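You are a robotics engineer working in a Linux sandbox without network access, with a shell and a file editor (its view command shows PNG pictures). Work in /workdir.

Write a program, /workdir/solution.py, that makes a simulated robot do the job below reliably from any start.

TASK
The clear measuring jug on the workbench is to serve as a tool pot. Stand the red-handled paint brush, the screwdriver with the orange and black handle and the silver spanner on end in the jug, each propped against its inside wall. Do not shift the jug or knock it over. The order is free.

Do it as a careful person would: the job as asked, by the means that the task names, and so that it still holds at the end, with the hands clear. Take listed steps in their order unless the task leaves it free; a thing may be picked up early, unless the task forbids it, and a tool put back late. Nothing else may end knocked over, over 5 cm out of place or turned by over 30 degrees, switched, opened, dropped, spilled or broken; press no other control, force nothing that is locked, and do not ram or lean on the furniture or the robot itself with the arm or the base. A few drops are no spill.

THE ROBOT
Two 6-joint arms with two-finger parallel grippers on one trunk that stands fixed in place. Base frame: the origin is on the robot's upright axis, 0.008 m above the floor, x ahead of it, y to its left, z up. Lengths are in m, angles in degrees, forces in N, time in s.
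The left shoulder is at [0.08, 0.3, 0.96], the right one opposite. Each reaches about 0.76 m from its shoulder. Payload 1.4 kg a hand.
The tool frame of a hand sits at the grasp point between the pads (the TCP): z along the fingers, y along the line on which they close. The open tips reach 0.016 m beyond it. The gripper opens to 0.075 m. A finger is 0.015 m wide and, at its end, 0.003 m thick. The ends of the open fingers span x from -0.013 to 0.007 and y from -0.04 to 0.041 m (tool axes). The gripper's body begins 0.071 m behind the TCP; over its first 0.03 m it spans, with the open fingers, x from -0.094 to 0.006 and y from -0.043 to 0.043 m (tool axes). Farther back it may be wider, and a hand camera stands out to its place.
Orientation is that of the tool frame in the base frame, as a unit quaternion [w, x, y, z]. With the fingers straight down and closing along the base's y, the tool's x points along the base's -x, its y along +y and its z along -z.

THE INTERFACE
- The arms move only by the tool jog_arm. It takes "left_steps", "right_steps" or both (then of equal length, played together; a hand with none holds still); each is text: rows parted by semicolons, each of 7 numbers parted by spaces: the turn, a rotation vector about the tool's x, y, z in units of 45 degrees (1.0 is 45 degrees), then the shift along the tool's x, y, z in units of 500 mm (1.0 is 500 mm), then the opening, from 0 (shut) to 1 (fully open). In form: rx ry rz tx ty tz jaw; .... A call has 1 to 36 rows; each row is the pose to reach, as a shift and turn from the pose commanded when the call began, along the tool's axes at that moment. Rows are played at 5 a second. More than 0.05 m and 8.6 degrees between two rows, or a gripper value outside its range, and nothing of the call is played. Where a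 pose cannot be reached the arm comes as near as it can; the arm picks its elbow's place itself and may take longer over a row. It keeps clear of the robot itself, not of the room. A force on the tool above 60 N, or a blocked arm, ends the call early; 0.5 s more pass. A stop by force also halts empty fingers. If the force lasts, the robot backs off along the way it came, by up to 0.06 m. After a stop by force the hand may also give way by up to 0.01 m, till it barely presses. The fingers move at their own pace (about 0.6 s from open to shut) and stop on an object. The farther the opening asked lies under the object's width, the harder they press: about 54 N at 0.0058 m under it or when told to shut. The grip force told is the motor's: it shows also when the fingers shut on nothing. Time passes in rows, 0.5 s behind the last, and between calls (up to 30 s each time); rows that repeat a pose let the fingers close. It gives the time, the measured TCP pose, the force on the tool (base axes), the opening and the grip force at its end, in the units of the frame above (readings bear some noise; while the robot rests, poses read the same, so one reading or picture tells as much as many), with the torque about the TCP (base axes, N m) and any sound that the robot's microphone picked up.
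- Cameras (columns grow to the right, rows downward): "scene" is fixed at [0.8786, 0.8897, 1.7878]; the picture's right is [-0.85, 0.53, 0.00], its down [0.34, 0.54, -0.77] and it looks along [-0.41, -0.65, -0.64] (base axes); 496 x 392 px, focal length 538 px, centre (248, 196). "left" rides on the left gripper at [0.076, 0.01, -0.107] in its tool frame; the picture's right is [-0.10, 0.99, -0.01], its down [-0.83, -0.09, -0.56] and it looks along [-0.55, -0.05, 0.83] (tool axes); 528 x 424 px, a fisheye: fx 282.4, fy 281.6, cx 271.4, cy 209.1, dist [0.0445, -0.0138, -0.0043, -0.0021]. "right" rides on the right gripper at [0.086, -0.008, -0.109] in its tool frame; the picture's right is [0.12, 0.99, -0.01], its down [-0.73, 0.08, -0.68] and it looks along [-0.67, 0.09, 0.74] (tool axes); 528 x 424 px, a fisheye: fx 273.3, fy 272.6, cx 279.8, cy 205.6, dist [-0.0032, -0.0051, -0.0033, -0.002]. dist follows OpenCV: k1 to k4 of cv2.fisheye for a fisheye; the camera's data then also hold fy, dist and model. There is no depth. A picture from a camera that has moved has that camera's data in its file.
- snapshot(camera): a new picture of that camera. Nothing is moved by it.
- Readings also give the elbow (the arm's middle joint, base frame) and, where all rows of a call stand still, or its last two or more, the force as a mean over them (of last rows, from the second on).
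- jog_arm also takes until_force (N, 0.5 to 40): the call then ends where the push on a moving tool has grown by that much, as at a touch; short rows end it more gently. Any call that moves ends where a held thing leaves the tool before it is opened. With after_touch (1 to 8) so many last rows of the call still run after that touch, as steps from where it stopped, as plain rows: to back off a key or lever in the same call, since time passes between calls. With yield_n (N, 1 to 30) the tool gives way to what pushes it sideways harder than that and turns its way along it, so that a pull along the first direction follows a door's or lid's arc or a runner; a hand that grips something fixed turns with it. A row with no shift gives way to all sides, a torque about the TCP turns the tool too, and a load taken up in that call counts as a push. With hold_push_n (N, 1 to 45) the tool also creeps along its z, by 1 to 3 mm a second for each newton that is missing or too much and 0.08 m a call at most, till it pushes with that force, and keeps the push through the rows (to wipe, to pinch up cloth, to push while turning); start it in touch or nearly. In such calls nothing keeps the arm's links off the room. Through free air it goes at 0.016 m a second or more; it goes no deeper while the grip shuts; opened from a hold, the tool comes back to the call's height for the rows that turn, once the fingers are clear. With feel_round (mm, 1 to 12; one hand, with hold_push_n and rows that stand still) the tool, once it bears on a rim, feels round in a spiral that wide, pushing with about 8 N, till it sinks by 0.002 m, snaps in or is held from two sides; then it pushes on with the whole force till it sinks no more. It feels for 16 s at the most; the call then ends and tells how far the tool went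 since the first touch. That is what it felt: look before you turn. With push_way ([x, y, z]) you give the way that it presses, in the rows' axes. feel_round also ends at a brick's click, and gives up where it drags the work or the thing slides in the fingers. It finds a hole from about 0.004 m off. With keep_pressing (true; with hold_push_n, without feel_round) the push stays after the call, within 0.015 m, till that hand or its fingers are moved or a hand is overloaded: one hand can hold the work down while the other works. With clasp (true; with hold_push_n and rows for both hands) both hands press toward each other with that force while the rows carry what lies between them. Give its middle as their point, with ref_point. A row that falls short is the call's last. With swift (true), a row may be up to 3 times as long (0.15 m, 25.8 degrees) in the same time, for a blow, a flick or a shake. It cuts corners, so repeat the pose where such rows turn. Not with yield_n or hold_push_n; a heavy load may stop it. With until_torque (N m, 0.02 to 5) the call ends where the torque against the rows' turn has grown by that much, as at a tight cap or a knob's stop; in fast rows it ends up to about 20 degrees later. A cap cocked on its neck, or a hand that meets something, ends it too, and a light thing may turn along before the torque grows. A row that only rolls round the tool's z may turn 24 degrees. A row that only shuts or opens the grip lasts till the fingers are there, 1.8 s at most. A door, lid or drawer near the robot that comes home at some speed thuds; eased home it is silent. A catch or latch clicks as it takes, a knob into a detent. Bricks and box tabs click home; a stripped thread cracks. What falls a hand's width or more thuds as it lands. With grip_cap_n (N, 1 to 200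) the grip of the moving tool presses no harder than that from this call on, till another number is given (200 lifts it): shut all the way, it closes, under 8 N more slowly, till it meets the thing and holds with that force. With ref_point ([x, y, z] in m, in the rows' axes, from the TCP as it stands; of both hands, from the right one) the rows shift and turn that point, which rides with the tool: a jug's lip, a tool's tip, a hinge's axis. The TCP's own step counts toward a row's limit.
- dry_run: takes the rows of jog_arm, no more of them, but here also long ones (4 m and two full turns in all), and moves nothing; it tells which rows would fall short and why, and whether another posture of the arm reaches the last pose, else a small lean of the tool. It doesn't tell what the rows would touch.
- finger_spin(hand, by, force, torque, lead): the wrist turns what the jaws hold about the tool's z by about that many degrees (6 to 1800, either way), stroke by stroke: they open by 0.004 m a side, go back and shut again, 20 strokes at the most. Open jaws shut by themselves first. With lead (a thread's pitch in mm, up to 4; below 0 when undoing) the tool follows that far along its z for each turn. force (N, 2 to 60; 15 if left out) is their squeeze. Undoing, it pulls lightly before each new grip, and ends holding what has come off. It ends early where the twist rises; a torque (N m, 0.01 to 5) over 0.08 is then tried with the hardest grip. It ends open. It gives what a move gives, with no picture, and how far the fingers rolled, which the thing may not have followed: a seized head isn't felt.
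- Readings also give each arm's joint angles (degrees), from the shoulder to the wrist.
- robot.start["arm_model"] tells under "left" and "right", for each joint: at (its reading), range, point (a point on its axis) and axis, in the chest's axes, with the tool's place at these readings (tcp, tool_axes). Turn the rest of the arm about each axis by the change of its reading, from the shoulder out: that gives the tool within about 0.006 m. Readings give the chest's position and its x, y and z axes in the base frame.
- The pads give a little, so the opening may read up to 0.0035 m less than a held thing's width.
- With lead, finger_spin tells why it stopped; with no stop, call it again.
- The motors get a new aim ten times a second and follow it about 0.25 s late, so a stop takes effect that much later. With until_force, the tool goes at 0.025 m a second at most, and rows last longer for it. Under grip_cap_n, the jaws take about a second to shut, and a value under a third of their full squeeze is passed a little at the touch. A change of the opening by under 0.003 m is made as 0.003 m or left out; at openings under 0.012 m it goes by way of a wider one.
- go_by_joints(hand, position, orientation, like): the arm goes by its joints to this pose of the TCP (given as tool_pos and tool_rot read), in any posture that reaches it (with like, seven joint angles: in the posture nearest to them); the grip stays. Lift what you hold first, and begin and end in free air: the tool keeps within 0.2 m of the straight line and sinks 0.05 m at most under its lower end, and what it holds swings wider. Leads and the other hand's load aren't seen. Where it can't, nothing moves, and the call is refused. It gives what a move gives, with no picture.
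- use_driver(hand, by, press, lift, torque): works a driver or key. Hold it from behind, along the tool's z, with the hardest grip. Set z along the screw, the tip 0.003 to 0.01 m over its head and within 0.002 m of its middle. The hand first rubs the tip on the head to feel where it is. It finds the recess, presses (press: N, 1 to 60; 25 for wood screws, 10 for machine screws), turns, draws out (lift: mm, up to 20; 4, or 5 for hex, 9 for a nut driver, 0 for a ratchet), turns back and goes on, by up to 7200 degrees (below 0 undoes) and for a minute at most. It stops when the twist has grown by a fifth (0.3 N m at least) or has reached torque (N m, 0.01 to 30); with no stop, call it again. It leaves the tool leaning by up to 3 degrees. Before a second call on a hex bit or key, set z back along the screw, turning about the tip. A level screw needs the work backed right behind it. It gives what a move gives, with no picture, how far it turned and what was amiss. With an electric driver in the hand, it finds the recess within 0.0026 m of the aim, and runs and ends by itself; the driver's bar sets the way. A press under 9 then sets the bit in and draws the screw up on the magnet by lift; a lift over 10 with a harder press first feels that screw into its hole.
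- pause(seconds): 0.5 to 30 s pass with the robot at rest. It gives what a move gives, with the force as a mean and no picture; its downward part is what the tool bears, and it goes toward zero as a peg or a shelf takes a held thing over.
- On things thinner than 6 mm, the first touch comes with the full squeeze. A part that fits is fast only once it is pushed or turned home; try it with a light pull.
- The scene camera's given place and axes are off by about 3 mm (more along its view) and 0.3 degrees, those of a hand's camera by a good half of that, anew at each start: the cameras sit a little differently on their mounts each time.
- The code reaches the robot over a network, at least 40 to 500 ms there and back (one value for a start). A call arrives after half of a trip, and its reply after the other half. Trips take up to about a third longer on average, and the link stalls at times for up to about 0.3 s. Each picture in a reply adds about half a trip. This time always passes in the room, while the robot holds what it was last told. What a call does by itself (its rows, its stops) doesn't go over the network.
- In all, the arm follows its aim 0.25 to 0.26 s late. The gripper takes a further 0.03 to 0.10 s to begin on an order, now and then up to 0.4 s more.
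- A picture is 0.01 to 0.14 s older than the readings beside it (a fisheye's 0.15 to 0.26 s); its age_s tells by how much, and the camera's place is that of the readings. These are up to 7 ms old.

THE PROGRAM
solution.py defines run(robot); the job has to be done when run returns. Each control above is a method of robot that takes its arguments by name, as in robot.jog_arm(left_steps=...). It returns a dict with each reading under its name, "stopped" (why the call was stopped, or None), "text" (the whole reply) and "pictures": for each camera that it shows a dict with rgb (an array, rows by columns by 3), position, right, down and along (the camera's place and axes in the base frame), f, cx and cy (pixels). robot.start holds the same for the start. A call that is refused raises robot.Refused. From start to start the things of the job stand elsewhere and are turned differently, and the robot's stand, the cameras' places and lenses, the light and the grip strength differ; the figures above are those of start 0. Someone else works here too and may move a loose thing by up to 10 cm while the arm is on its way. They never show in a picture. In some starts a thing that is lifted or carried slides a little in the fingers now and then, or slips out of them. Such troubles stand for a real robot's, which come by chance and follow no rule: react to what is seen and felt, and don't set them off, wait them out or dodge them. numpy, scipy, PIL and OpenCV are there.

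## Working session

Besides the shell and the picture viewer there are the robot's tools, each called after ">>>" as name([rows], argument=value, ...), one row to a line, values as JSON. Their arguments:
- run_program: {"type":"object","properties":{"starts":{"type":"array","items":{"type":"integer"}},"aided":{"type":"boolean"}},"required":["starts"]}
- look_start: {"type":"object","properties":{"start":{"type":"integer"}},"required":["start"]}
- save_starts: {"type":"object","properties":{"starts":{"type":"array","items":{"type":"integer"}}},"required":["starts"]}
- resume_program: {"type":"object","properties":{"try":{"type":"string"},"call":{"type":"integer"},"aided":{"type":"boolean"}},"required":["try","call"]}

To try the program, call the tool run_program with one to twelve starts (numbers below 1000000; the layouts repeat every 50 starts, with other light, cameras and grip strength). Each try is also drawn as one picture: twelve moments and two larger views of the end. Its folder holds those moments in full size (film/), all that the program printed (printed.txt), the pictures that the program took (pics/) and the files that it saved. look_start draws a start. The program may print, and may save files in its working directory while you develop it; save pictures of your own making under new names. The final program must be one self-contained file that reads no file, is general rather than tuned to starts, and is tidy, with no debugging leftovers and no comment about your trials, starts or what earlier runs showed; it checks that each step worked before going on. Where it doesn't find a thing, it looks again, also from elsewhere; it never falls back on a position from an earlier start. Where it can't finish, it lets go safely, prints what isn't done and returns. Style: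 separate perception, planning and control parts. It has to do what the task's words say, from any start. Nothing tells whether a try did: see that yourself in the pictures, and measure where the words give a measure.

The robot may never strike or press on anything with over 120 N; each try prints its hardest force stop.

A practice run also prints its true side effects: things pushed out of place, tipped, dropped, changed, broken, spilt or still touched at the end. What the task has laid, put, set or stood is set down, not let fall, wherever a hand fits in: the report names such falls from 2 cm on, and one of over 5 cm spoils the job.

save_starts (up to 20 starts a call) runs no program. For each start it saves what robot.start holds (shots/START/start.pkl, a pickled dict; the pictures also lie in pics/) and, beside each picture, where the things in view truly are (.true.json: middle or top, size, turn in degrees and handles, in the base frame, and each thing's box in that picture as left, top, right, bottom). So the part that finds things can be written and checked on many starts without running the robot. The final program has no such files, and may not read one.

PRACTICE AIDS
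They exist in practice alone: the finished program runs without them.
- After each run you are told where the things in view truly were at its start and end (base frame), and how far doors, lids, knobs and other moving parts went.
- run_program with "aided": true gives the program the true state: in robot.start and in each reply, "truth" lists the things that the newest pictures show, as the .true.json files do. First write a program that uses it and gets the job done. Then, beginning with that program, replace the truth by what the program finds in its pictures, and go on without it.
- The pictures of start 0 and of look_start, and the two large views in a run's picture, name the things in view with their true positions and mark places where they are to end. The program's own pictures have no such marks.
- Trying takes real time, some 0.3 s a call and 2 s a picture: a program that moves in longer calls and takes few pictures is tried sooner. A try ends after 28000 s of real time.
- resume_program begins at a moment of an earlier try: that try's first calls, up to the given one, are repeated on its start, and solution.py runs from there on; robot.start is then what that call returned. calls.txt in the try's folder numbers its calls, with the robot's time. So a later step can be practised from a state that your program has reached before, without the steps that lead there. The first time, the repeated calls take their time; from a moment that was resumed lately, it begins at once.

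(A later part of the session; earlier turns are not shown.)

>>> run_program(starts=[100,102,103,105,111,118,119,121,127,133,135,139], aided=true)

```text
start 100: the program ran to its end; ended at 627 s after 367 calls; force stops 0; side effects: none; picture: runs/020_start100/film.png
truly, at the start (base frame, m): paint brush middle [0.533, -0.199, 0.86], turned -105.0 degrees; measuring jug middle [0.491, 0.026, 0.924], turned -90.0 degrees; cross screwdriver middle [0.434, -0.258, 0.867], turned 83.0 degrees; spanner middle [0.47, 0.278, 0.855], turned 68.0 degrees; thick screw middle [0.595, 0.274, 0.854], turned -2.0 degrees; thick screw middle [0.599, 0.322, 0.854], turned 2.0 degrees; middle workbench drawer middle [0.636, 0.307, 0.711], slid to 0.0 (shut 0.0, open 0.515); thick screw middle [0.677, 0.402, 0.854], turned -106.0 degrees; right started screw middle [0.644, 0.498, 0.908], slid to 0.0 (shut 0.0, open 0.022); bench battery charger middle [0.715, 0.191, 0.876], turned -79.0 degrees; pine block middle [0.642, -0.339, 0.873], turned -40.0 degrees; middle started screw middle [0.64, 0.568, 0.908], slid to 0.0 (shut 0.0, open 0.022); sanding block middle [0.683, 0.074, 0.866], turned 3.0 degrees; driver chuck middle [0.728, 0.332, 1.041], turned to 0.0 degrees (shut 0.0, open 360.0); bench charger plug middle [0.685, 0.01, 0.858], turned -83.0 degrees; left started screw middle [0.637, 0.638, 0.908], slid to 0.0 (shut 0.0, open 0.022)
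truly, at the end (base frame, m): paint brush middle [0.48, 0.002, 0.962], turned 68.0 degrees; measuring jug middle [0.491, 0.026, 0.924], turned -90.0 degrees; cross screwdriver middle [0.516, 0.043, 0.956], turned -171.0 degrees; spanner middle [0.47, 0.074, 0.94], turned -69.0 degrees; steel plate middle [0.694, -0.128, 0.855], turned -95.0 degrees; thick screw middle [0.595, 0.274, 0.854], turned -2.0 degrees; bench charger plug middle [0.685, 0.01, 0.858], turned -83.0 degrees; pine block middle [0.642, -0.339, 0.873], turned -40.0 degrees; thick screw middle [0.599, 0.322, 0.854], turned 2.0 degrees; sanding block middle [0.683, 0.074, 0.866], turned 3.0 degrees
truly, parts that move: middle workbench drawer slides from 0 (shut) to 515 (open) mm: 0 at the start, 0 to 0 on the way, 0 at the end; right started screw slides from 0 (shut) to 22 (open) mm: 0 at the start, 0 to 0 on the way, 0 at the end; middle started screw slides from 0 (shut) to 22 (open) mm: 0 at the start, 0 to 0 on the way, 0 at the end; driver chuck turns from 0 (shut) to 360 (open) degrees: 0 at the start, 0 to 0 on the way, 0 at the end; left started screw slides from 0 (shut) to 22 (open) mm: 0 at the start, 0 to 0 on the way, 0 at the end; driver trigger slides from 0 (shut) to 7 (open) mm: -0 at the start, -0 to -0 on the way, -0 at the end; right workbench drawer slides from 0 (shut) to 515 (open) mm: 0 at the start, 0 to 0 on the way, 0 at the end; driver pack gauge button slides from 0 (shut) to 2 (open) mm: -0 at the start, -0 to -0 on the way, -0 at the end
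spanner: the left arm was stopped (stopped in row 9 (left hand): the held thing left the tool; the commanded pose is now the measured one)
spanner: the left arm was stopped (out of reach)
spanner: it was not found
spanner: it was not found
spanner: it was not found
spanner: it was not found
Not standing in the jug: spanner

start 102: the program ran to its end; ended at 381 s after 233 calls; force stops 0; side effects: none; picture: runs/020_start102/film.png
truly, at the start (base frame, m): paint brush middle [0.554, -0.225, 0.871], turned 134.0 degrees; measuring jug middle [0.424, 0.073, 0.936], turned 118.0 degrees; cross screwdriver middle [0.422, -0.174, 0.878], turned -101.0 degrees; spanner middle [0.44, 0.236, 0.867], turned -169.0 degrees; thick screw middle [0.562, 0.402, 0.866], turned -62.0 degrees; thick screw middle [0.615, 0.366, 0.866], turned 24.0 degrees; thick screw middle [0.645, 0.295, 0.866], turned -16.0 degrees; middle workbench drawer middle [0.62, 0.315, 0.723], slid to 0.0 (shut 0.0, open 0.515); right started screw middle [0.622, 0.505, 0.92], slid to 0.0 (shut 0.0, open 0.022); bench battery charger middle [0.702, 0.201, 0.888], turned -78.0 degrees; sanding block middle [0.659, 0.089, 0.878], turned -9.0 degrees; driver chuck middle [0.702, 0.348, 1.053], turned to 0.0 degrees (shut 0.0, open 360.0); middle started screw middle [0.617, 0.575, 0.92], slid to 0.0 (shut 0.0, open 0.022); steel plate middle [0.665, -0.14, 0.867], turned -83.0 degrees; driver battery pack middle [0.789, 0.347, 0.883], turned 89.0 degrees; driver trigger middle [0.77, 0.347, 1.009], slid to -0.0 (shut 0.0, open 0.007)
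truly, at the end (base frame, m): paint brush middle [0.43, 0.018, 0.974], turned 82.0 degrees; measuring jug middle [0.423, 0.073, 0.936], turned 118.0 degrees; cross screwdriver middle [0.433, 0.06, 0.957], turned -165.0 degrees; spanner middle [0.401, 0.089, 0.952], turned -55.0 degrees; steel plate middle [0.665, -0.14, 0.867], turned -83.0 degrees; bench charger plug middle [0.691, 0.007, 0.87], turned -86.0 degrees; sanding block middle [0.659, 0.089, 0.878], turned -9.0 degrees
truly, parts that move: middle workbench drawer slides from 0 (shut) to 515 (open) mm: 0 at the start, 0 to 0 on the way, 0 at the end; right started screw slides from 0 (shut) to 22 (open) mm: 0 at the start, 0 to 0 on the way, 0 at the end; driver chuck turns from 0 (shut) to 360 (open) degrees: 0 at the start, 0 to 0 on the way, 0 at the end; middle started screw slides from 0 (shut) to 22 (open) mm: 0 at the start, 0 to 0 on the way, 0 at the end; driver trigger slides from 0 (shut) to 7 (open) mm: -0 at the start, -0 to -0 on the way, -0 at the end; right workbench drawer slides from 0 (shut) to 515 (open) mm: -0 at the start, -0 to -0 on the way, -0 at the end; left started screw slides from 0 (shut) to 22 (open) mm: 0 at the start, 0 to 0 on the way, 0 at the end; driver pack gauge button slides from 0 (shut) to 2 (open) mm: -0 at the start, -0 to -0 on the way, -0 at the end
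All three tools stand in the jug

start 103: the program ran to its end; ended at 532 s after 297 calls; force stops 0; side effects: none; picture: runs/020_start103/film.png
truly, at the start (base frame, m): paint brush middle [0.683, -0.218, 0.86], turned 93.0 degrees; measuring jug middle [0.641, 0.039, 0.924], turned -45.0 degrees; cross screwdriver middle [0.543, -0.182, 0.867], turned 43.0 degrees; spanner middle [0.559, 0.238, 0.855], turned -43.0 degrees; thick screw middle [0.724, 0.269, 0.855], turned -9.0 degrees; thick screw middle [0.763, 0.294, 0.855], turned -56.0 degrees; thick screw middle [0.811, 0.3, 0.855], turned -19.0 degrees; right workbench drawer middle [0.768, -0.194, 0.711], slid to 0.0 (shut 0.0, open 0.515); steel plate middle [0.805, -0.185, 0.855], turned -79.0 degrees; pine block middle [0.814, -0.404, 0.873], turned -93.0 degrees; middle workbench drawer middle [0.791, 0.269, 0.711], slid to 0.0 (shut 0.0, open 0.515)
truly, at the end (base frame, m): paint brush middle [0.611, 0.017, 0.961], turned 57.0 degrees; measuring jug middle [0.641, 0.039, 0.924], turned -45.0 degrees; cross screwdriver middle [0.657, 0.043, 0.956], turned 155.0 degrees; spanner middle [0.608, 0.086, 0.94], turned -73.0 degrees; steel plate middle [0.805, -0.185, 0.855], turned -79.0 degrees; thick screw middle [0.724, 0.269, 0.855], turned -9.0 degrees; bench charger plug middle [0.835, -0.049, 0.858], turned -93.0 degrees; sanding block middle [0.815, 0.032, 0.866], turned -3.0 degrees; thick screw middle [0.763, 0.294, 0.855], turned -56.0 degrees
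truly, parts that move: right workbench drawer slides from 0 (shut) to 515 (open) mm: 0 at the start, 0 to 0 on the way, 0 at the end; middle workbench drawer slides from 0 (shut) to 515 (open) mm: 0 at the start, 0 to 0 on the way, 0 at the end; driver chuck turns from 0 (shut) to 360 (open) degrees: 0 at the start, 0 to 0 on the way, 0 at the end; right started screw slides from 0 (shut) to 22 (open) mm: 0 at the start, 0 to 0 on the way, 0 at the end; driver trigger slides from 0 (shut) to 7 (open) mm: -0 at the start, -0 to -0 on the way, -0 at the end; middle started screw slides from 0 (shut) to 22 (open) mm: 0 at the start, 0 to 0 on the way, 0 at the end; driver pack gauge button slides from 0 (shut) to 2 (open) mm: -0 at the start, -0 to -0 on the way, -0 at the end; bench grinder switch turns from -7 (shut) to 7 (open) degrees: -7 at the start, -7 to -7 on the way, -7 at the end
spanner: the left arm was stopped (stopped in row 9 (left hand): the held thing left the tool; the commanded pose is now the measured one)
All three tools stand in the jug

start 105: the program did not end by itself; ended at 71 s after 48 calls; force stops 0; side effects: none; picture: runs/020_start105/film.png
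truly, at the start (base frame, m): paint brush middle [0.54, -0.341, 0.859], turned 90.0 degrees; measuring jug middle [0.46, -0.037, 0.923], turned -142.0 degrees; cross screwdriver middle [0.459, -0.266, 0.866], turned -91.0 degrees; spanner middle [0.496, 0.136, 0.854], turned 155.0 degrees; thick screw middle [0.586, 0.238, 0.853], turned -70.0 degrees; thick screw middle [0.592, 0.331, 0.853], turned -92.0 degrees; thick screw middle [0.626, 0.176, 0.853], turned 81.0 degrees; right started screw middle [0.662, 0.423, 0.907], slid to 0.0 (shut 0.0, open 0.022); middle workbench drawer middle [0.655, 0.233, 0.71], slid to 0.0 (shut 0.0, open 0.515); middle started screw middle [0.659, 0.493, 0.907], slid to 0.0 (shut 0.0, open 0.022); left started screw middle [0.656, 0.563, 0.907], slid to 0.0 (shut 0.0, open 0.022); bench battery charger middle [0.733, 0.117, 0.875], turned -79.0 degrees; driver chuck middle [0.757, 0.272, 1.04], turned to 0.0 degrees (shut 0.0, open 360.0); sanding block middle [0.686, 0.006, 0.865], turned -5.0 degrees; pine block middle [0.672, -0.465, 0.872], turned -123.0 degrees; dark steel offcut middle [0.813, 0.43, 0.854], turned -94.0 degrees
truly, at the end (base frame, m): paint brush middle [0.54, -0.341, 0.859], turned 90.0 degrees; measuring jug middle [0.46, -0.037, 0.923], turned -142.0 degrees; cross screwdriver middle [0.459, -0.266, 0.866], turned -91.0 degrees; spanner middle [0.496, 0.136, 0.854], turned 155.0 degrees; thick screw middle [0.586, 0.238, 0.853], turned -70.0 degrees; thick screw middle [0.592, 0.331, 0.853], turned -92.0 degrees; thick screw middle [0.626, 0.176, 0.853], turned 81.0 degrees; steel plate middle [0.673, -0.236, 0.854], turned -101.0 degrees; middle started screw middle [0.659, 0.493, 0.907], slid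 to 0.0 (shut 0.0, open 0.022); pine block middle [0.672, -0.465, 0.872], turned -123.0 degrees; driver chuck middle [0.757, 0.272, 1.04], turned to 0.0 degrees (shut 0.0, open 360.0); left started screw middle [0.656, 0.563, 0.907], slid to 0.0 (shut 0.0, open 0.022)
truly, parts that move: right started screw slides from 0 (shut) to 22 (open) mm: 0 at the start, 0 to 0 on the way, 0 at the end; middle workbench drawer slides from 0 (shut) to 515 (open) mm: 0 at the start, 0 to 0 on the way, 0 at the end; middle started screw slides from 0 (shut) to 22 (open) mm: 0 at the start, 0 to 0 on the way, 0 at the end; left started screw slides from 0 (shut) to 22 (open) mm: 0 at the start, 0 to 0 on the way, 0 at the end; driver chuck turns from 0 (shut) to 360 (open) degrees: 0 at the start, 0 to 0 on the way, 0 at the end; driver trigger slides from 0 (shut) to 7 (open) mm: -0 at the start, -0 to -0 on the way, -0 at the end; driver pack gauge button slides from 0 (shut) to 2 (open) mm: -0 at the start, -0 to -0 on the way, -0 at the end; right workbench drawer slides from 0 (shut) to 515 (open) mm: 0 at the start, 0 to 0 on the way, 0 at the end

start 111: the program ran to its end; ended at 443 s after 268 calls; force stops 0; side effects: none; picture: runs/020_start111/film.png
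truly, at the start (base frame, m): paint brush middle [0.473, -0.296, 0.876], turned -89.0 degrees; measuring jug middle [0.5, 0.024, 0.94], turned -25.0 degrees; cross screwdriver middle [0.406, -0.236, 0.883], turned 87.0 degrees; spanner middle [0.502, 0.22, 0.871], turned -92.0 degrees; thick screw middle [0.628, 0.26, 0.871], turned -54.0 degrees; thick screw middle [0.63, 0.3, 0.871], turned -66.0 degrees; pine block middle [0.608, -0.424, 0.89], turned -100.0 degrees; steel plate middle [0.658, -0.253, 0.872], turned -111.0 degrees; thick screw middle [0.641, 0.186, 0.871], turned 72.0 degrees; right workbench drawer middle [0.636, -0.226, 0.728], slid to 0.0 (shut 0.0, open 0.515); middle workbench drawer middle [0.676, 0.236, 0.728], slid to 0.0 (shut 0.0, open 0.515); right started screw middle [0.708, 0.424, 0.924], slid to 0.0 (shut 0.0, open 0.022); driver chuck middle [0.693, 0.245, 1.058], turned to 0.0 degrees (shut 0.0, open 360.0)
truly, at the end (base frame, m): paint brush middle [0.472, -0.009, 0.98], turned 67.0 degrees; measuring jug middle [0.5, 0.024, 0.94], turned -25.0 degrees; cross screwdriver middle [0.511, 0.032, 0.971], turned -165.0 degrees; spanner middle [0.465, 0.064, 0.956], turned -62.0 degrees; steel plate middle [0.658, -0.253, 0.872], turned -111.0 degrees; sanding block middle [0.692, -0.001, 0.883], turned -5.0 degrees; driver chuck middle [0.693, 0.245, 1.058], turned to 0.0 degrees (shut 0.0, open 360.0); thick screw middle [0.641, 0.186, 0.871], turned 72.0 degrees; thick screw middle [0.628, 0.26, 0.871], turned -54.0 degrees; bench charger plug middle [0.738, -0.061, 0.875], turned -81.0 degrees; pine block middle [0.608, -0.424, 0.89], turned -100.0 degrees; thick screw middle [0.63, 0.3, 0.871], turned -66.0 degrees
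truly, parts that move: right workbench drawer slides from 0 (shut) to 515 (open) mm: 0 at the start, 0 to 0 on the way, 0 at the end; middle workbench drawer slides from 0 (shut) to 515 (open) mm: 0 at the start, 0 to 0 on the way, 0 at the end; right started screw slides from 0 (shut) to 22 (open) mm: 0 at the start, 0 to 0 on the way, 0 at the end; driver chuck turns from 0 (shut) to 360 (open) degrees: 0 at the start, 0 to 0 on the way, 0 at the end; driver trigger slides from 0 (shut) to 7 (open) mm: -0 at the start, -0 to -0 on the way, -0 at the end; middle started screw slides from 0 (shut) to 22 (open) mm: 0 at the start, 0 to 0 on the way, 0 at the end; left started screw slides from 0 (shut) to 22 (open) mm: 0 at the start, 0 to 0 on the way, 0 at the end; driver pack gauge button slides from 0 (shut) to 2 (open) mm: -0 at the start, -0 to -0 on the way, -0 at the end
screwdriver: the right arm was stopped (stopped in row 9 (right hand): the held thing left the tool; the commanded pose is now the measured one)
screwdriver: the right arm was stopped (stopped in row 8 (right hand): the held thing left the tool; the commanded pose is now the measured one)
All three tools stand in the jug

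start 118: the program ran to its end; ended at 455 s after 231 calls; force stops 0; side effects: none; picture: runs/020_start118/film.png
truly, at the start (base frame, m): paint brush middle [0.529, -0.141, 0.862], turned 73.0 degrees; measuring jug middle [0.519, 0.047, 0.926], turned 0.0 degrees; cross screwdriver middle [0.402, -0.272, 0.869], turned -81.0 degrees; spanner middle [0.507, 0.202, 0.857], turned -42.0 degrees; thick screw middle [0.604, 0.279, 0.857], turned 74.0 degrees; thick screw middle [0.616, 0.391, 0.857], turned -100.0 degrees; thick screw middle [0.664, 0.302, 0.857], turned -27.0 degrees; middle workbench drawer middle [0.654, 0.297, 0.714], slid to 0.0 (shut 0.0, open 0.515); right started screw middle [0.67, 0.487, 0.91], slid to 0.0 (shut 0.0, open 0.022); pine block middle [0.641, -0.404, 0.876], turned -88.0 degrees; bench battery charger middle [0.727, 0.178, 0.879], turned -82.0 degrees; driver chuck middle [0.722, 0.28, 1.044], turned to 0.0 degrees (shut 0.0, open 360.0); sanding block middle [0.69, 0.062, 0.869], turned 0.0 degrees; middle started screw middle [0.67, 0.557, 0.91], slid to 0.0 (shut 0.0, open 0.022); steel plate middle [0.666, -0.187, 0.858], turned -146.0 degrees; driver trigger middle [0.785, 0.305, 1.0], slid to -0.0 (shut 0.0, open 0.007)
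truly, at the end (base frame, m): paint brush middle [0.498, 0.005, 0.966], turned 80.0 degrees; measuring jug middle [0.519, 0.047, 0.926], turned 0.0 degrees; cross screwdriver middle [0.507, 0.053, 0.948], turned -170.0 degrees; spanner middle [0.483, 0.085, 0.943], turned -59.0 degrees; steel plate middle [0.666, -0.187, 0.858], turned -146.0 degrees; thick screw middle [0.604, 0.279, 0.857], turned 74.0 degrees; bench charger plug middle [0.68, -0.005, 0.861], turned -99.0 degrees; sanding block middle [0.69, 0.062, 0.869], turned 0.0 degrees; driver chuck middle [0.722, 0.28, 1.044], turned to 0.0 degrees (shut 0.0, open 360.0); thick screw middle [0.664, 0.302, 0.857], turned -27.0 degrees; pine block middle [0.641, -0.404, 0.876], turned -88.0 degrees
truly, parts that move: middle workbench drawer slides from 0 (shut) to 515 (open) mm: 0 at the start, 0 to 0 on the way, 0 at the end; right started screw slides from 0 (shut) to 22 (open) mm: 0 at the start, 0 to 0 on the way, 0 at the end; driver chuck turns from 0 (shut) to 360 (open) degrees: 0 at the start, 0 to 0 on the way, 0 at the end; middle started screw slides from 0 (shut) to 22 (open) mm: 0 at the start, 0 to 0 on the way, 0 at the end; driver trigger slides from 0 (shut) to 7 (open) mm: -0 at the start, -0 to -0 on the way, -0 at the end; right workbench drawer slides from 0 (shut) to 515 (open) mm: 0 at the start, 0 to 0 on the way, 0 at the end; left started screw slides from 0 (shut) to 22 (open) mm: 0 at the start, 0 to 0 on the way, 0 at the end; driver pack gauge button slides from 0 (shut) to 2 (open) mm: -0 at the start, -0 to -0 on the way, -0 at the end
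All three tools stand in the jug

start 119: the program ran to its end; ended at 444 s after 242 calls; force stops 0; side effects: none; picture: runs/020_start119/film.png
truly, at the start (base frame, m): paint brush middle [0.557, -0.147, 0.864], turned 72.0 degrees; measuring jug middle [0.514, 0.076, 0.928], turned -177.0 degrees; cross screwdriver middle [0.446, -0.224, 0.871], turned 98.0 degrees; spanner middle [0.496, 0.3, 0.859], turned -126.0 degrees; thick screw middle [0.649, 0.318, 0.858], turned -18.0 degrees; thick screw middle [0.647, 0.403, 0.858], turned -122.0 degrees; thick screw middle [0.707, 0.39, 0.858], turned -40.0 degrees; middle workbench drawer middle [0.693, 0.34, 0.715], slid to 0.0 (shut 0.0, open 0.515); pine block middle [0.736, -0.351, 0.877], turned -122.0 degrees; steel plate middle [0.729, -0.135, 0.859], turned -111.0 degrees; bench battery charger middle [0.769, 0.222, 0.88], turned -80.0 degrees; right started screw middle [0.703, 0.53, 0.912], slid to 0.0 (shut 0.0, open 0.022); sanding block middle [0.735, 0.106, 0.87], turned 2.0 degrees; driver chuck middle [0.759, 0.329, 1.045], turned to 0.0 degrees (shut 0.0, open 360.0); right workbench drawer middle [0.707, -0.123, 0.715], slid to 0.0 (shut 0.0, open 0.515); middle started screw middle [0.7, 0.6, 0.912], slid to 0.0 (shut 0.0, open 0.022)
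truly, at the end (base frame, m): paint brush middle [0.528, 0.035, 0.966], turned 80.0 degrees; measuring jug middle [0.513, 0.076, 0.928], turned -177.0 degrees; cross screwdriver middle [0.535, 0.076, 0.947], turned -173.0 degrees; spanner middle [0.496, 0.105, 0.945], turned -52.0 degrees; steel plate middle [0.729, -0.135, 0.859], turned -111.0 degrees; thick screw middle [0.649, 0.318, 0.858], turned -18.0 degrees; bench charger plug middle [0.761, 0.027, 0.862], turned -88.0 degrees; sanding block middle [0.735, 0.106, 0.87], turned 2.0 degrees; driver chuck middle [0.759, 0.329, 1.045], turned to 0.0 degrees (shut 0.0, open 360.0)
truly, parts that move: middle workbench drawer slides from 0 (shut) to 515 (open) mm: 0 at the start, 0 to 0 on the way, 0 at the end; right started screw slides from 0 (shut) to 22 (open) mm: 0 at the start, 0 to 0 on the way, 0 at the end; driver chuck turns from 0 (shut) to 360 (open) degrees: 0 at the start, 0 to 0 on the way, 0 at the end; right workbench drawer slides from 0 (shut) to 515 (open) mm: 0 at the start, 0 to 0 on the way, 0 at the end; middle started screw slides from 0 (shut) to 22 (open) mm: 0 at the start, 0 to 0 on the way, 0 at the end; driver trigger slides from 0 (shut) to 7 (open) mm: -0 at the start, -0 to -0 on the way, -0 at the end; driver pack gauge button slides from 0 (shut) to 2 (open) mm: -0 at the start, -0 to -0 on the way, -0 at the end; bench grinder switch turns from -7 (shut) to 7 (open) degrees: -7 at the start, -7 to -7 on the way, -7 at the end
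All three tools stand in the jug

start 121: the program ran to its end; ended at 1057 s after 640 calls; force stops 0; side effects: none; picture: runs/020_start121/film.png
truly, at the start (base frame, m): paint brush middle [0.664, -0.179, 0.864], turned -82.0 degrees; measuring jug middle [0.536, 0.122, 0.928], turned -122.0 degrees; cross screwdriver middle [0.537, -0.232, 0.871], turned -42.0 degrees; spanner middle [0.656, 0.284, 0.86], turned -78.0 degrees; thick screw middle [0.681, 0.399, 0.859], turned 3.0 degrees; thick screw middle [0.698, 0.463, 0.859], turned -33.0 degrees; thick screw middle [0.739, 0.355, 0.859], turned 66.0 degrees; middle workbench drawer middle [0.729, 0.383, 0.716], slid to 0.0 (shut 0.0, open 0.515); pine block middle [0.779, -0.318, 0.878], turned -82.0 degrees; sanding block middle [0.774, 0.15, 0.871], turned 2.0 degrees; bench battery charger middle [0.807, 0.267, 0.881], turned -80.0 degrees; right started screw middle [0.737, 0.574, 0.913], slid to 0.0 (shut 0.0, open 0.022); steel plate middle [0.757, -0.059, 0.86], turned -64.0 degrees; bench charger plug middle [0.783, 0.088, 0.863], turned -86.0 degrees; driver chuck middle [0.777, 0.456, 1.046], turned to 0.0 degrees (shut 0.0, open 360.0); right workbench drawer middle [0.748, -0.08, 0.716], slid to 0.0 (shut 0.0, open 0.515)
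truly, at the end (base frame, m): paint brush middle [0.528, 0.102, 0.964], turned 62.0 degrees; measuring jug middle [0.535, 0.122, 0.928], turned -121.0 degrees; cross screwdriver middle [0.55, 0.131, 0.948], turned 141.0 degrees; spanner middle [0.504, 0.154, 0.945], turned -36.0 degrees; steel plate middle [0.757, -0.059, 0.86], turned -64.0 degrees; thick screw middle [0.681, 0.399, 0.859], turned 3.0 degrees; bench charger plug middle [0.783, 0.088, 0.863], turned -86.0 degrees; sanding block middle [0.774, 0.15, 0.871], turned 2.0 degrees
truly, parts that move: middle workbench drawer slides from 0 (shut) to 515 (open) mm: 0 at the start, 0 to 0 on the way, 0 at the end; right started screw slides from 0 (shut) to 22 (open) mm: 0 at the start, 0 to 0 on the way, 0 at the end; driver chuck turns from 0 (shut) to 360 (open) degrees: 0 at the start, 0 to 0 on the way, 0 at the end; right workbench drawer slides from 0 (shut) to 515 (open) mm: 0 at the start, 0 to 0 on the way, 0 at the end; driver trigger slides from 0 (shut) to 7 (open) mm: -0 at the start, -0 to -0 on the way, -0 at the end; driver pack gauge button slides from 0 (shut) to 2 (open) mm: -0 at the start, -0 to -0 on the way, -0 at the end; bench grinder switch turns from -7 (shut) to 7 (open) degrees: -7 at the start, -7 to -7 on the way, -7 at the end; bench grinder wheels turns from 0 (shut) to 180 (open) degrees: 0 at the start, 0 to 0 on the way, 0 at the end
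spanner: it could not be taken up
spanner: it could not be taken up
spanner: the left arm was stopped (stopped in row 7 (left hand): the held thing left the tool; the commanded pose is now the measured one)
All three tools stand in the jug

start 127: the program ran to its end; ended at 609 s after 330 calls; force stops 0; side effects: none; picture: runs/020_start127/film.png
truly, at the start (base frame, m): paint brush middle [0.639, -0.272, 0.862], turned 83.0 degrees; measuring jug middle [0.624, 0.001, 0.926], turned 176.0 degrees; cross screwdriver middle [0.551, -0.187, 0.869], turned 57.0 degrees; spanner middle [0.639, 0.23, 0.857], turned -113.0 degrees; thick screw middle [0.747, 0.365, 0.857], turned -26.0 degrees; pine block middle [0.742, -0.384, 0.875], turned -103.0 degrees; thick screw middle [0.747, 0.208, 0.857], turned 25.0 degrees; right workbench drawer middle [0.732, -0.186, 0.713], slid to 0.0 (shut 0.0, open 0.515); steel plate middle [0.775, -0.156, 0.857], turned -106.0 degrees; middle workbench drawer middle [0.781, 0.275, 0.713], slid to 0.0 (shut 0.0, open 0.515); thick screw middle [0.829, 0.281, 0.857], turned -50.0 degrees; right started screw middle [0.817, 0.462, 0.91], slid to 0.0 (shut 0.0, open 0.022)
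truly, at the end (base frame, m): paint brush middle [0.624, -0.039, 0.965], turned 68.0 degrees; measuring jug middle [0.624, 0.001, 0.926], turned 176.0 degrees; cross screwdriver middle [0.665, 0.003, 0.955], turned -161.0 degrees; spanner middle [0.617, 0.031, 0.942], turned -62.0 degrees; steel plate middle [0.775, -0.156, 0.857], turned -106.0 degrees; bench charger plug middle [0.782, -0.018, 0.86], turned -100.0 degrees; pine block middle [0.742, -0.384, 0.875], turned -103.0 degrees; thick screw middle [0.747, 0.208, 0.857], turned 25.0 degrees; sanding block middle [0.792, 0.038, 0.868], turned -6.0 degrees; bench battery charger middle [0.841, 0.148, 0.878], turned -88.0 degrees; wire brush middle [0.863, -0.334, 0.874], turned -92.0 degrees; sponge middle [0.913, -0.125, 0.87]
truly, parts that move: right workbench drawer slides from 0 (shut) to 515 (open) mm: 0 at the start, 0 to 0 on the way, 0 at the end; middle workbench drawer slides from 0 (shut) to 515 (open) mm: 0 at the start, 0 to 0 on the way, 0 at the end; right started screw slides from 0 (shut) to 22 (open) mm: 0 at the start, 0 to 0 on the way, 0 at the end; driver chuck turns from 0 (shut) to 360 (open) degrees: 0 at the start, 0 to 0 on the way, 0 at the end; driver trigger slides from 0 (shut) to 7 (open) mm: -0 at the start, -0 to -0 on the way, -0 at the end; middle started screw slides from 0 (shut) to 22 (open) mm: 0 at the start, 0 to 0 on the way, 0 at the end; driver pack gauge button slides from 0 (shut) to 2 (open) mm: -0 at the start, -0 to -0 on the way, -0 at the end; bench grinder switch turns from -7 (shut) to 7 (open) degrees: -7 at the start, -7 to -7 on the way, -7 at the end
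screwdriver: the right arm was stopped (stopped in row 4 (right hand): the held thing left the tool; the commanded pose is now the measured one)
All three tools stand in the jug

start 133: the program ran to its end; ended at 444 s after 310 calls; force stops 0; side effects: none; picture: runs/020_start133/film.png
truly, at the start (base frame, m): paint brush middle [0.539, -0.261, 0.859], turned -106.0 degrees; measuring jug middle [0.477, 0.023, 0.924], turned 76.0 degrees; cross screwdriver middle [0.419, -0.233, 0.866], turned 56.0 degrees; spanner middle [0.454, 0.254, 0.855], turned 152.0 degrees; thick screw middle [0.569, 0.362, 0.854], turned -47.0 degrees; thick screw middle [0.583, 0.321, 0.854], turned 36.0 degrees; thick screw middle [0.599, 0.249, 0.854], turned 48.0 degrees; middle workbench drawer middle [0.633, 0.272, 0.711], slid to 0.0 (shut 0.0, open 0.515); right started screw middle [0.656, 0.461, 0.908], slid to 0.0 (shut 0.0, open 0.022); pine block middle [0.617, -0.415, 0.873], turned -102.0 degrees; bench battery charger middle [0.701, 0.15, 0.876], turned -84.0 degrees; driver chuck middle [0.702, 0.257, 1.041], turned to 0.0 degrees (shut 0.0, open 360.0); middle started screw middle [0.659, 0.531, 0.908], slid to 0.0 (shut 0.0, open 0.022); right workbench drawer middle [0.614, -0.191, 0.711], slid to 0.0 (shut 0.0, open 0.515); sanding block middle [0.659, 0.036, 0.866], turned -2.0 degrees; steel plate middle [0.652, -0.162, 0.855], turned -88.0 degrees
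truly, at the end (base frame, m): paint brush middle [0.465, -0.037, 0.962], turned 74.0 degrees; measuring jug middle [0.476, 0.023, 0.924], turned 76.0 degrees; cross screwdriver middle [0.482, 0.016, 0.942], turned -170.0 degrees; spanner middle [0.448, 0.043, 0.941], turned -66.0 degrees; steel plate middle [0.652, -0.162, 0.855], turned -88.0 degrees; bench charger plug middle [0.679, -0.045, 0.858], turned -92.0 degrees; thick screw middle [0.599, 0.249, 0.854], turned 48.0 degrees; sanding block middle [0.659, 0.036, 0.866], turned -2.0 degrees; pine block middle [0.617, -0.415, 0.873], turned -102.0 degrees; thick screw middle [0.583, 0.321, 0.854], turned 36.0 degrees; driver chuck middle [0.702, 0.257, 1.041], turned to 0.0 degrees (shut 0.0, open 360.0); thick screw middle [0.569, 0.362, 0.854], turned -47.0 degrees
truly, parts that move: middle workbench drawer slides from 0 (shut) to 515 (open) mm: 0 at the start, 0 to 0 on the way, 0 at the end; right started screw slides from 0 (shut) to 22 (open) mm: 0 at the start, 0 to 0 on the way, 0 at the end; driver chuck turns from 0 (shut) to 360 (open) degrees: 0 at the start, 0 to 0 on the way, 0 at the end; middle started screw slides from 0 (shut) to 22 (open) mm: 0 at the start, 0 to 0 on the way, 0 at the end; right workbench drawer slides from 0 (shut) to 515 (open) mm: 0 at the start, 0 to 0 on the way, 0 at the end; driver trigger slides from 0 (shut) to 7 (open) mm: -0 at the start, -0 to -0 on the way, -0 at the end; left started screw slides from 0 (shut) to 22 (open) mm: 0 at the start, 0 to 0 on the way, 0 at the end; driver pack gauge button slides from 0 (shut) to 2 (open) mm: -0 at the start, -0 to -0 on the way, -0 at the end
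screwdriver: the right arm was stopped (stopped in row 7 (right hand): the held thing left the tool; the commanded pose is now the measured one)
paint brush: the right arm was stopped (stopped in row 9 (right hand): the held thing left the tool; the commanded pose is now the measured one)
paint brush: the right arm was stopped (stopped in row 10 (right hand): the held thing left the tool; the commanded pose is now the measured one)
All three tools stand in the jug

start 135: the program did not end by itself; ended at 59 s after 48 calls; force stops 0; side effects: none; picture: runs/020_start135/film.png
truly, at the start (base frame, m): paint brush middle [0.568, -0.183, 0.874], turned -102.0 degrees; measuring jug middle [0.541, 0.056, 0.939], turned -180.0 degrees; cross screwdriver middle [0.458, -0.138, 0.881], turned 115.0 degrees; spanner middle [0.502, 0.26, 0.87], turned -130.0 degrees; thick screw middle [0.606, 0.362, 0.869], turned -67.0 degrees; thick screw middle [0.673, 0.301, 0.869], turned -15.0 degrees; pine block middle [0.676, -0.375, 0.888], turned -82.0 degrees; thick screw middle [0.665, 0.415, 0.869], turned -37.0 degrees; steel plate middle [0.709, -0.189, 0.87], turned -40.0 degrees; driver chuck middle [0.675, 0.352, 1.056], turned to 0.0 degrees (shut 0.0, open 360.0); right started screw middle [0.643, 0.522, 0.923], slid to 0.0 (shut 0.0, open 0.022); bench battery charger middle [0.724, 0.218, 0.891], turned -78.0 degrees; sanding block middle [0.695, 0.1, 0.881], turned 4.0 degrees; right workbench drawer middle [0.678, -0.131, 0.726], slid to 0.0 (shut 0.0, open 0.515); driver battery pack middle [0.762, 0.356, 0.886], turned 93.0 degrees; middle started screw middle [0.637, 0.592, 0.923], slid to 0.0 (shut 0.0, open 0.022)
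truly, at the end (base frame, m): paint brush middle [0.568, -0.183, 0.874], turned -102.0 degrees; measuring jug middle [0.541, 0.056, 0.939], turned -180.0 degrees; cross screwdriver middle [0.458, -0.138, 0.881], turned 115.0 degrees; spanner middle [0.502, 0.26, 0.87], turned -130.0 degrees; thick screw middle [0.606, 0.362, 0.869], turned -67.0 degrees; driver chuck middle [0.675, 0.352, 1.056], turned to 0.0 degrees (shut 0.0, open 360.0); pine block middle [0.676, -0.375, 0.888], turned -82.0 degrees; thick screw middle [0.665, 0.415, 0.869], turned -37.0 degrees; right started screw middle [0.643, 0.522, 0.923], slid to 0.0 (shut 0.0, open 0.022); driver trigger middle [0.743, 0.355, 1.012], slid to -0.0 (shut 0.0, open 0.007); steel plate middle [0.709, -0.189, 0.87], turned -40.0 degrees; bench battery charger middle [0.724, 0.218, 0.891], turned -78.0 degrees; cordless driver middle [0.765, 0.356, 0.996], turned 93.0 degrees; middle started screw middle [0.637, 0.592, 0.923], slid to 0.0 (shut 0.0, open 0.022); sanding block middle [0.695, 0.1, 0.881], turned 4.0 degrees
truly, parts that move: driver chuck turns from 0 (shut) to 360 (open) degrees: 0 at the start, 0 to 0 on the way, 0 at the end; right started screw slides from 0 (shut) to 22 (open) mm: 0 at the start, 0 to 0 on the way, 0 at the end; right workbench drawer slides from 0 (shut) to 515 (open) mm: 0 at the start, 0 to 0 on the way, 0 at the end; middle started screw slides from 0 (shut) to 22 (open) mm: 0 at the start, 0 to 0 on the way, 0 at the end; driver trigger slides from 0 (shut) to 7 (open) mm: -0 at the start, -0 to -0 on the way, -0 at the end; left started screw slides from 0 (shut) to 22 (open) mm: 0 at the start, 0 to 0 on the way, 0 at the end; driver pack gauge button slides from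 0 (shut) to 2 (open) mm: -0 at the start, -0 to -0 on the way, -0 at the end

start 139: the program ran to its end; ended at 416 s after 295 calls; force stops 0; side effects: none; picture: runs/020_start139/film.png
truly, at the start (base frame, m): paint brush middle [0.669, -0.158, 0.863], turned 123.0 degrees; measuring jug middle [0.575, 0.053, 0.927], turned -10.0 degrees; cross screwdriver middle [0.532, -0.238, 0.87], turned 85.0 degrees; spanner middle [0.495, 0.283, 0.858], turned 69.0 degrees; thick screw middle [0.643, 0.393, 0.858], turned -14.0 degrees; thick screw middle [0.675, 0.338, 0.858], turned 16.0 degrees; thick screw middle [0.732, 0.42, 0.858], turned -61.0 degrees; middle workbench drawer middle [0.709, 0.361, 0.715], slid to 0.0 (shut 0.0, open 0.515); right started screw middle [0.702, 0.552, 0.911], slid to 0.0 (shut 0.0, open 0.022); bench battery charger middle [0.796, 0.251, 0.88], turned -75.0 degrees; pine block middle [0.81, -0.333, 0.877], turned -92.0 degrees; sanding block middle [0.772, 0.132, 0.87], turned 7.0 degrees; driver chuck middle [0.788, 0.365, 1.045], turned to 0.0 degrees (shut 0.0, open 360.0); middle started screw middle [0.694, 0.621, 0.911], slid to 0.0 (shut 0.0, open 0.022)
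truly, at the end (base frame, m): paint brush middle [0.551, 0.015, 0.966], turned 70.0 degrees; measuring jug middle [0.575, 0.053, 0.927], turned -10.0 degrees; cross screwdriver middle [0.583, 0.058, 0.958], turned -171.0 degrees; spanner middle [0.537, 0.086, 0.943], turned -54.0 degrees; steel plate middle [0.793, -0.07, 0.859], turned -96.0 degrees; thick screw middle [0.675, 0.338, 0.858], turned 16.0 degrees; bench charger plug middle [0.783, 0.048, 0.862], turned -88.0 degrees; thick screw middle [0.643, 0.393, 0.858], turned -14.0 degrees; sanding block middle [0.772, 0.132, 0.87], turned 7.0 degrees
truly, parts that move: middle workbench drawer slides from 0 (shut) to 515 (open) mm: 0 at the start, 0 to 0 on the way, 0 at the end; right started screw slides from 0 (shut) to 22 (open) mm: 0 at the start, 0 to 0 on the way, 0 at the end; driver chuck turns from 0 (shut) to 360 (open) degrees: 0 at the start, 0 to 0 on the way, 0 at the end; middle started screw slides from 0 (shut) to 22 (open) mm: 0 at the start, 0 to 0 on the way, 0 at the end; driver trigger slides from 0 (shut) to 7 (open) mm: -0 at the start, -0 to -0 on the way, -0 at the end; driver pack gauge button slides from 0 (shut) to 2 (open) mm: -0 at the start, -0 to -0 on the way, -0 at the end; right workbench drawer slides from 0 (shut) to 515 (open) mm: 0 at the start, 0 to 0 on the way, 0 at the end; bench grinder wheels turns from 0 (shut) to 180 (open) degrees: 0 at the start, 0 to 0 on the way, 0 at the end
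All three tools stand in the jug
```

```bash
cd /workdir; for s in 105 135; do ls -la --time-style=full-iso runs/020_start$s | cut -c24-; cat runs/020_start$s/printed.txt; tail -3 runs/020_start$s/notes.txt|cut -c1-150; done; free -m; cat /sys/fs/cgroup/memory.max /sys/fs/cgroup/memory.events /sys/fs/cgroup/memory.peak; df -h /workdir /tmp; du -sh runs; dmesg 2>/dev/null | tail -5
```

```text
ent    4096 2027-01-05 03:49:42.649441296 +0000 .
ent    4096 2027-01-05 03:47:14.589435051 +0000 ..
ent     873 1970-01-01 00:00:00.000000000 +0000 calls.txt
ent    4096 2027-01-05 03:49:42.553441292 +0000 film
ent 1539968 1970-01-01 00:00:00.000000000 +0000 film.png
ent    2288 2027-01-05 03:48:55.461439306 +0000 notes.txt
ent    4096 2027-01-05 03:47:48.579316729 +0000 pics
ent       0 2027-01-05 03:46:31.081433216 +0000 printed.txt
ent   88318 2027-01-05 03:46:30.590422707 +0000 solution.py
[45] right 5 [ 0.3904 -0.1487  1.0779] lag [-4.2  1.2  2.1] F [-1.6, -1.8, -2.2] w 0.0035 
[47] right 6 [ 0.3426 -0.2979  1.0607] lag [-2.6 -1.8 -0.7] F [2.7, 0.9, 3.0] w 0.0035 
[48] calibrate 4017 621 571

ent    4096 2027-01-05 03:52:00.421447107 +0000 .
ent    4096 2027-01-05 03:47:14.589435051 +0000 ..
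ent     871 1970-01-01 00:00:00.000000000 +0000 calls.txt
ent    4096 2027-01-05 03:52:00.013447090 +0000 film
ent 1402984 1970-01-01 00:00:00.000000000 +0000 film.png
ent    2280 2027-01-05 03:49:31.105440809 +0000 notes.txt
ent    4096 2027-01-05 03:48:21.183442049 +0000 pics
ent       0 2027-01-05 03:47:12.873434979 +0000 printed.txt
ent   88318 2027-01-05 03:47:12.376975165 +0000 solution.py
[45] right 5 [ 0.3887 -0.1478  1.0761] lag [-2.4 -0.3  4.2] F [2.2, 1.3, 1.9] w 0.0028 
[47] right 6 [ 0.3433 -0.2996  1.057 ] lag [-3.4 -0.6  3.3] F [3.2, 1.8, 2.8] w 0.0028 
[48] calibrate 4469 1325 1177
               total        used        free      shared  buff/cache   available
Mem:            3983         358        3470          13         381        3624
Swap:              0           0           0
Filesystem      Size  Used Avail Use% Mounted on
/dev/vda        252G  8.9G   73G  11% /
/dev/vda        252G  8.9G   73G  11% /
7.3G	runscat: /sys/fs/cgroup/memory.max: No such file or directory
cat: /sys/fs/cgroup/memory.events: No such file or directory
cat: /sys/fs/cgroup/memory.peak: No such file or directory
```

```bash
cd /workdir && python tl.py '020_start100' 'SETBACK|find sp|sight sp|held sp|stand sp|standing sp' | cut -c1-170; echo; python tl.py '020_start121' 'SETBACK|find sp|sight sp|plan' | awk '$1>215' | head -60 | cut -c1-130
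```

```text
== runs/020_start100
48 find spanner [0.4701 0.2784 0.8558] 67.8 [ 0.75 0.51 -0.07 -0.06 -0.08 -0.09 0.11 0.04]
104 release screwdriver foot over floor -6, centre err [4. 2. 2.]
179 release paint brush foot over floor -3, centre err [ 1. -1.  4.]
188 sight spanner 0.6 [ 0.8 -1.3] 1.5
190 sight spanner 0.58 [-0. 0.2] 0.0
199 sight spanner 0.59 [-0.1 -0.3] 0.3
202 SETBACK spanner the left arm was stopped (stopped in row 9 (left hand): the held thing left the tool; the commanded pose is now the measured one)
206 find spanner [0.4676 0.2763 0.8558] 65.9 [ 0.81 0.54 -0. -0.02 0.08 0.07 0.08 0.06 0.8 0.54]
209 sight spanner 0.58 [-1.9 -2.1] 2.2
211 sight spanner 0.57 [-0.1 -0.2] 0.1
221 sight spanner 0.58 [1. 0.4] 0.2
224 stand spanner [ -0.016 0.016 -0.006 0.02 0.005 0.023 121.23 119.686] [0. 0. 0. 0. 0.19 0. 0. 0. ] [0. 0. 0.15 0.01 0. 0. 0. 0. ]
227 held spanner [-1.4 -0.2 1.5 -4.5 0.7 0. 3. ] 0.43 [0.2489]
227 stand spanner [ -0.013 0.016 -0.006 0.023 -0.046 0.02 116.324 109.226] [0. 0. 0. 0. 0.29 0. 0. 0. ] [0. 0. 0.09 0.01 0. 0. 0. 0.01]
230 held spanner [ 0.2 1.4 -0. 4. -0. 0.5 1.8] 0.44 [0.2542]
234 held spanner [-1.7 -0.2 1.5 0.5 0.1 -0.3 1.1] 0.42 [0.2559]
237 held spanner [-0.2 -0.2 0.4 0.3 0.1 0.4 0.3] 0.42 [0.2427]
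240 held spanner [ 0.1 -0.1 -0.2 -0.5 -0. 1.1 -0.4] 0.38 [0.2198]
247 release spanner foot over floor -3, centre err [3. 0. 3.]
251 SETBACK spanner the left arm was stopped (out of reach)
255 find spanner [0.3467 0.0866 0.8558] 91.9 [ 0.17 0.21 0.07 0.08 0.03 0.07 0.13 0.12 -0.05 -0.07]
280 find spanner [ 0.7353 -0.1889 0.8558] 90.0 [ 0.04 0.05 0.01 0. -0.01 -0.02 0.21 0.15]
283 standing spanner [ -0.015 0.016 -0.022 0.045 136.536 -0.001] [0.22 0.22 0.11 0.13 0.23]
283 SETBACK spanner it was not found
308 find spanner [ 0.7351 -0.1895 0.8558] 90.2 [ 0.05 0.06 0.02 0. -0.01 -0.01 0.22 0.16]
311 standing spanner [ -0.016 0.016 -0.022 0.045 129.792 -0.001] [0.22 0.22 0.15 0.11 0.22]
311 SETBACK spanner it was not found
336 find spanner [ 0.7352 -0.1898 0.8558] 90.2 [ 0.05 0.05 0.02 0.04 -0.02 -0.02 0.21 0.16]
339 standing spanner [ -0.016 0.017 -0.023 0.045 130.249 -0. ] [0.21 0.21 0.16 0.18 0.21]
339 SETBACK spanner it was not found
364 find spanner [ 0.7349 -0.1904 0.8558] 89.7 [ 0.05 0.05 0.01 0.01 -0.02 -0.01 0.21 0.17]
367 standing spanner [ -0.017 0.015 -0.021 0.047 129.086 -0.001] [0.2 0.22 0.16 0.12 0.21]
367 SETBACK spanner it was not found

== runs/020_start121
216 sight spanner 0.79 [-2.1 0.6] 1.3
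237 find spanner [0.626 0.2772 0.8593] -81.9 [ 0.73 0.59 0.17 0.15 0.27 0.21 0.01 0. -0.05 -0.03]
238 plan left Take 3.62
238 plan right Take 548.08
238 plan left Shift 1.44
238 plan right Shift 108.29
238 plan left Rake 0.23
238 plan right Rake 47.11
240 sight spanner 0.76 [-0.7 -1.3] 0.0
257 find spanner [0.6238 0.2762 0.8593] -83.3 [ 0.72 0.58 0.24 0.19 -0.06 -0.01 0.09 0.11 -0.05 -0.04]
258 plan left Take 3.78
258 plan right Take 537.07
258 plan left Shift 1.5
258 plan right Shift 98.91
258 plan left Rake 0.29
258 plan right Rake 44.26
260 sight spanner 0.78 [-1.2 -1. ] 0.3
275 find spanner [0.6204 0.2757 0.8593] -84.3 [ 0.74 0.58 0.21 0.19 0.19 0.19 0.29 0.23 -0.05 -0.03]
276 plan left Take 3.54
276 plan right Take 524.7
276 plan left Shift 1.34
276 plan right Shift 93.38
276 plan left Rake 0.37
276 plan right Rake 42.22
278 sight spanner 0.78 [-2. -0.3] 0.0
295 find spanner [0.62 0.2762 0.8593] -84.6 [ 0.75 0.58 0.01 0.06 0.01 0.08 0.01 0.01 -0.05 -0.04]
296 plan left Take 3.61
296 plan right Take 492.17
296 plan left Shift 1.35
296 plan right Shift 89.84
296 plan left Rake 0.36
296 plan right Rake 42.09
298 sight spanner 0.77 [-1.3 -0.2] 0.2
314 find spanner [0.6201 0.276 0.8593] -84.3 [ 0.72 0.56 0.03 0.09 0.18 0.19 0.01 0. -0.04 -0.04]
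315 plan left Take 3.47
315 plan right Take 524.61
315 plan left Shift 1.31
315 plan right Shift 93.96
315 plan left Rake 0.37
315 plan right Rake 41.26
317 sight spanner 0.77 [-1.8 -0.5] 0.1
333 find spanner [0.6203 0.2769 0.8593] -84.6 [ 0.76 0.59 0.18 0.16 0.02 0.09 0.03 0.02 -0.04 -0.03]
334 plan left Take 3.69
334 plan right Take 494.86
334 plan left Shift 1.38
334 plan right Shift 91.23
334 plan left Rake 0.34
334 plan right Rake 42.76
336 sight spanner 0.77 [-0.2 -1.4] 0.4
352 find spanner [0.6184 0.2767 0.8593] -86.1 [ 0.73 0.57 0.04 0.01 0.02 0.06 0.07 0.11 -0.04 -0.04]
353 plan left Take 3.93
353 plan right Take 493.05
353 plan left Shift 1.44
353 plan right Shift 80.33
353 plan left Rake 0.39
353 plan right Rake 44.12
355 sight spanner 0.77 [-1. -0.9] 0.4
365 SETBACK spanner it could not be taken up
369 find spanner [0.6158 0.2773 0.8593] -87.0 [ 0.69 0.55 0.06 0.01 0.07 0.07 -0.02 -0.02 -0.05 -0.04]
```

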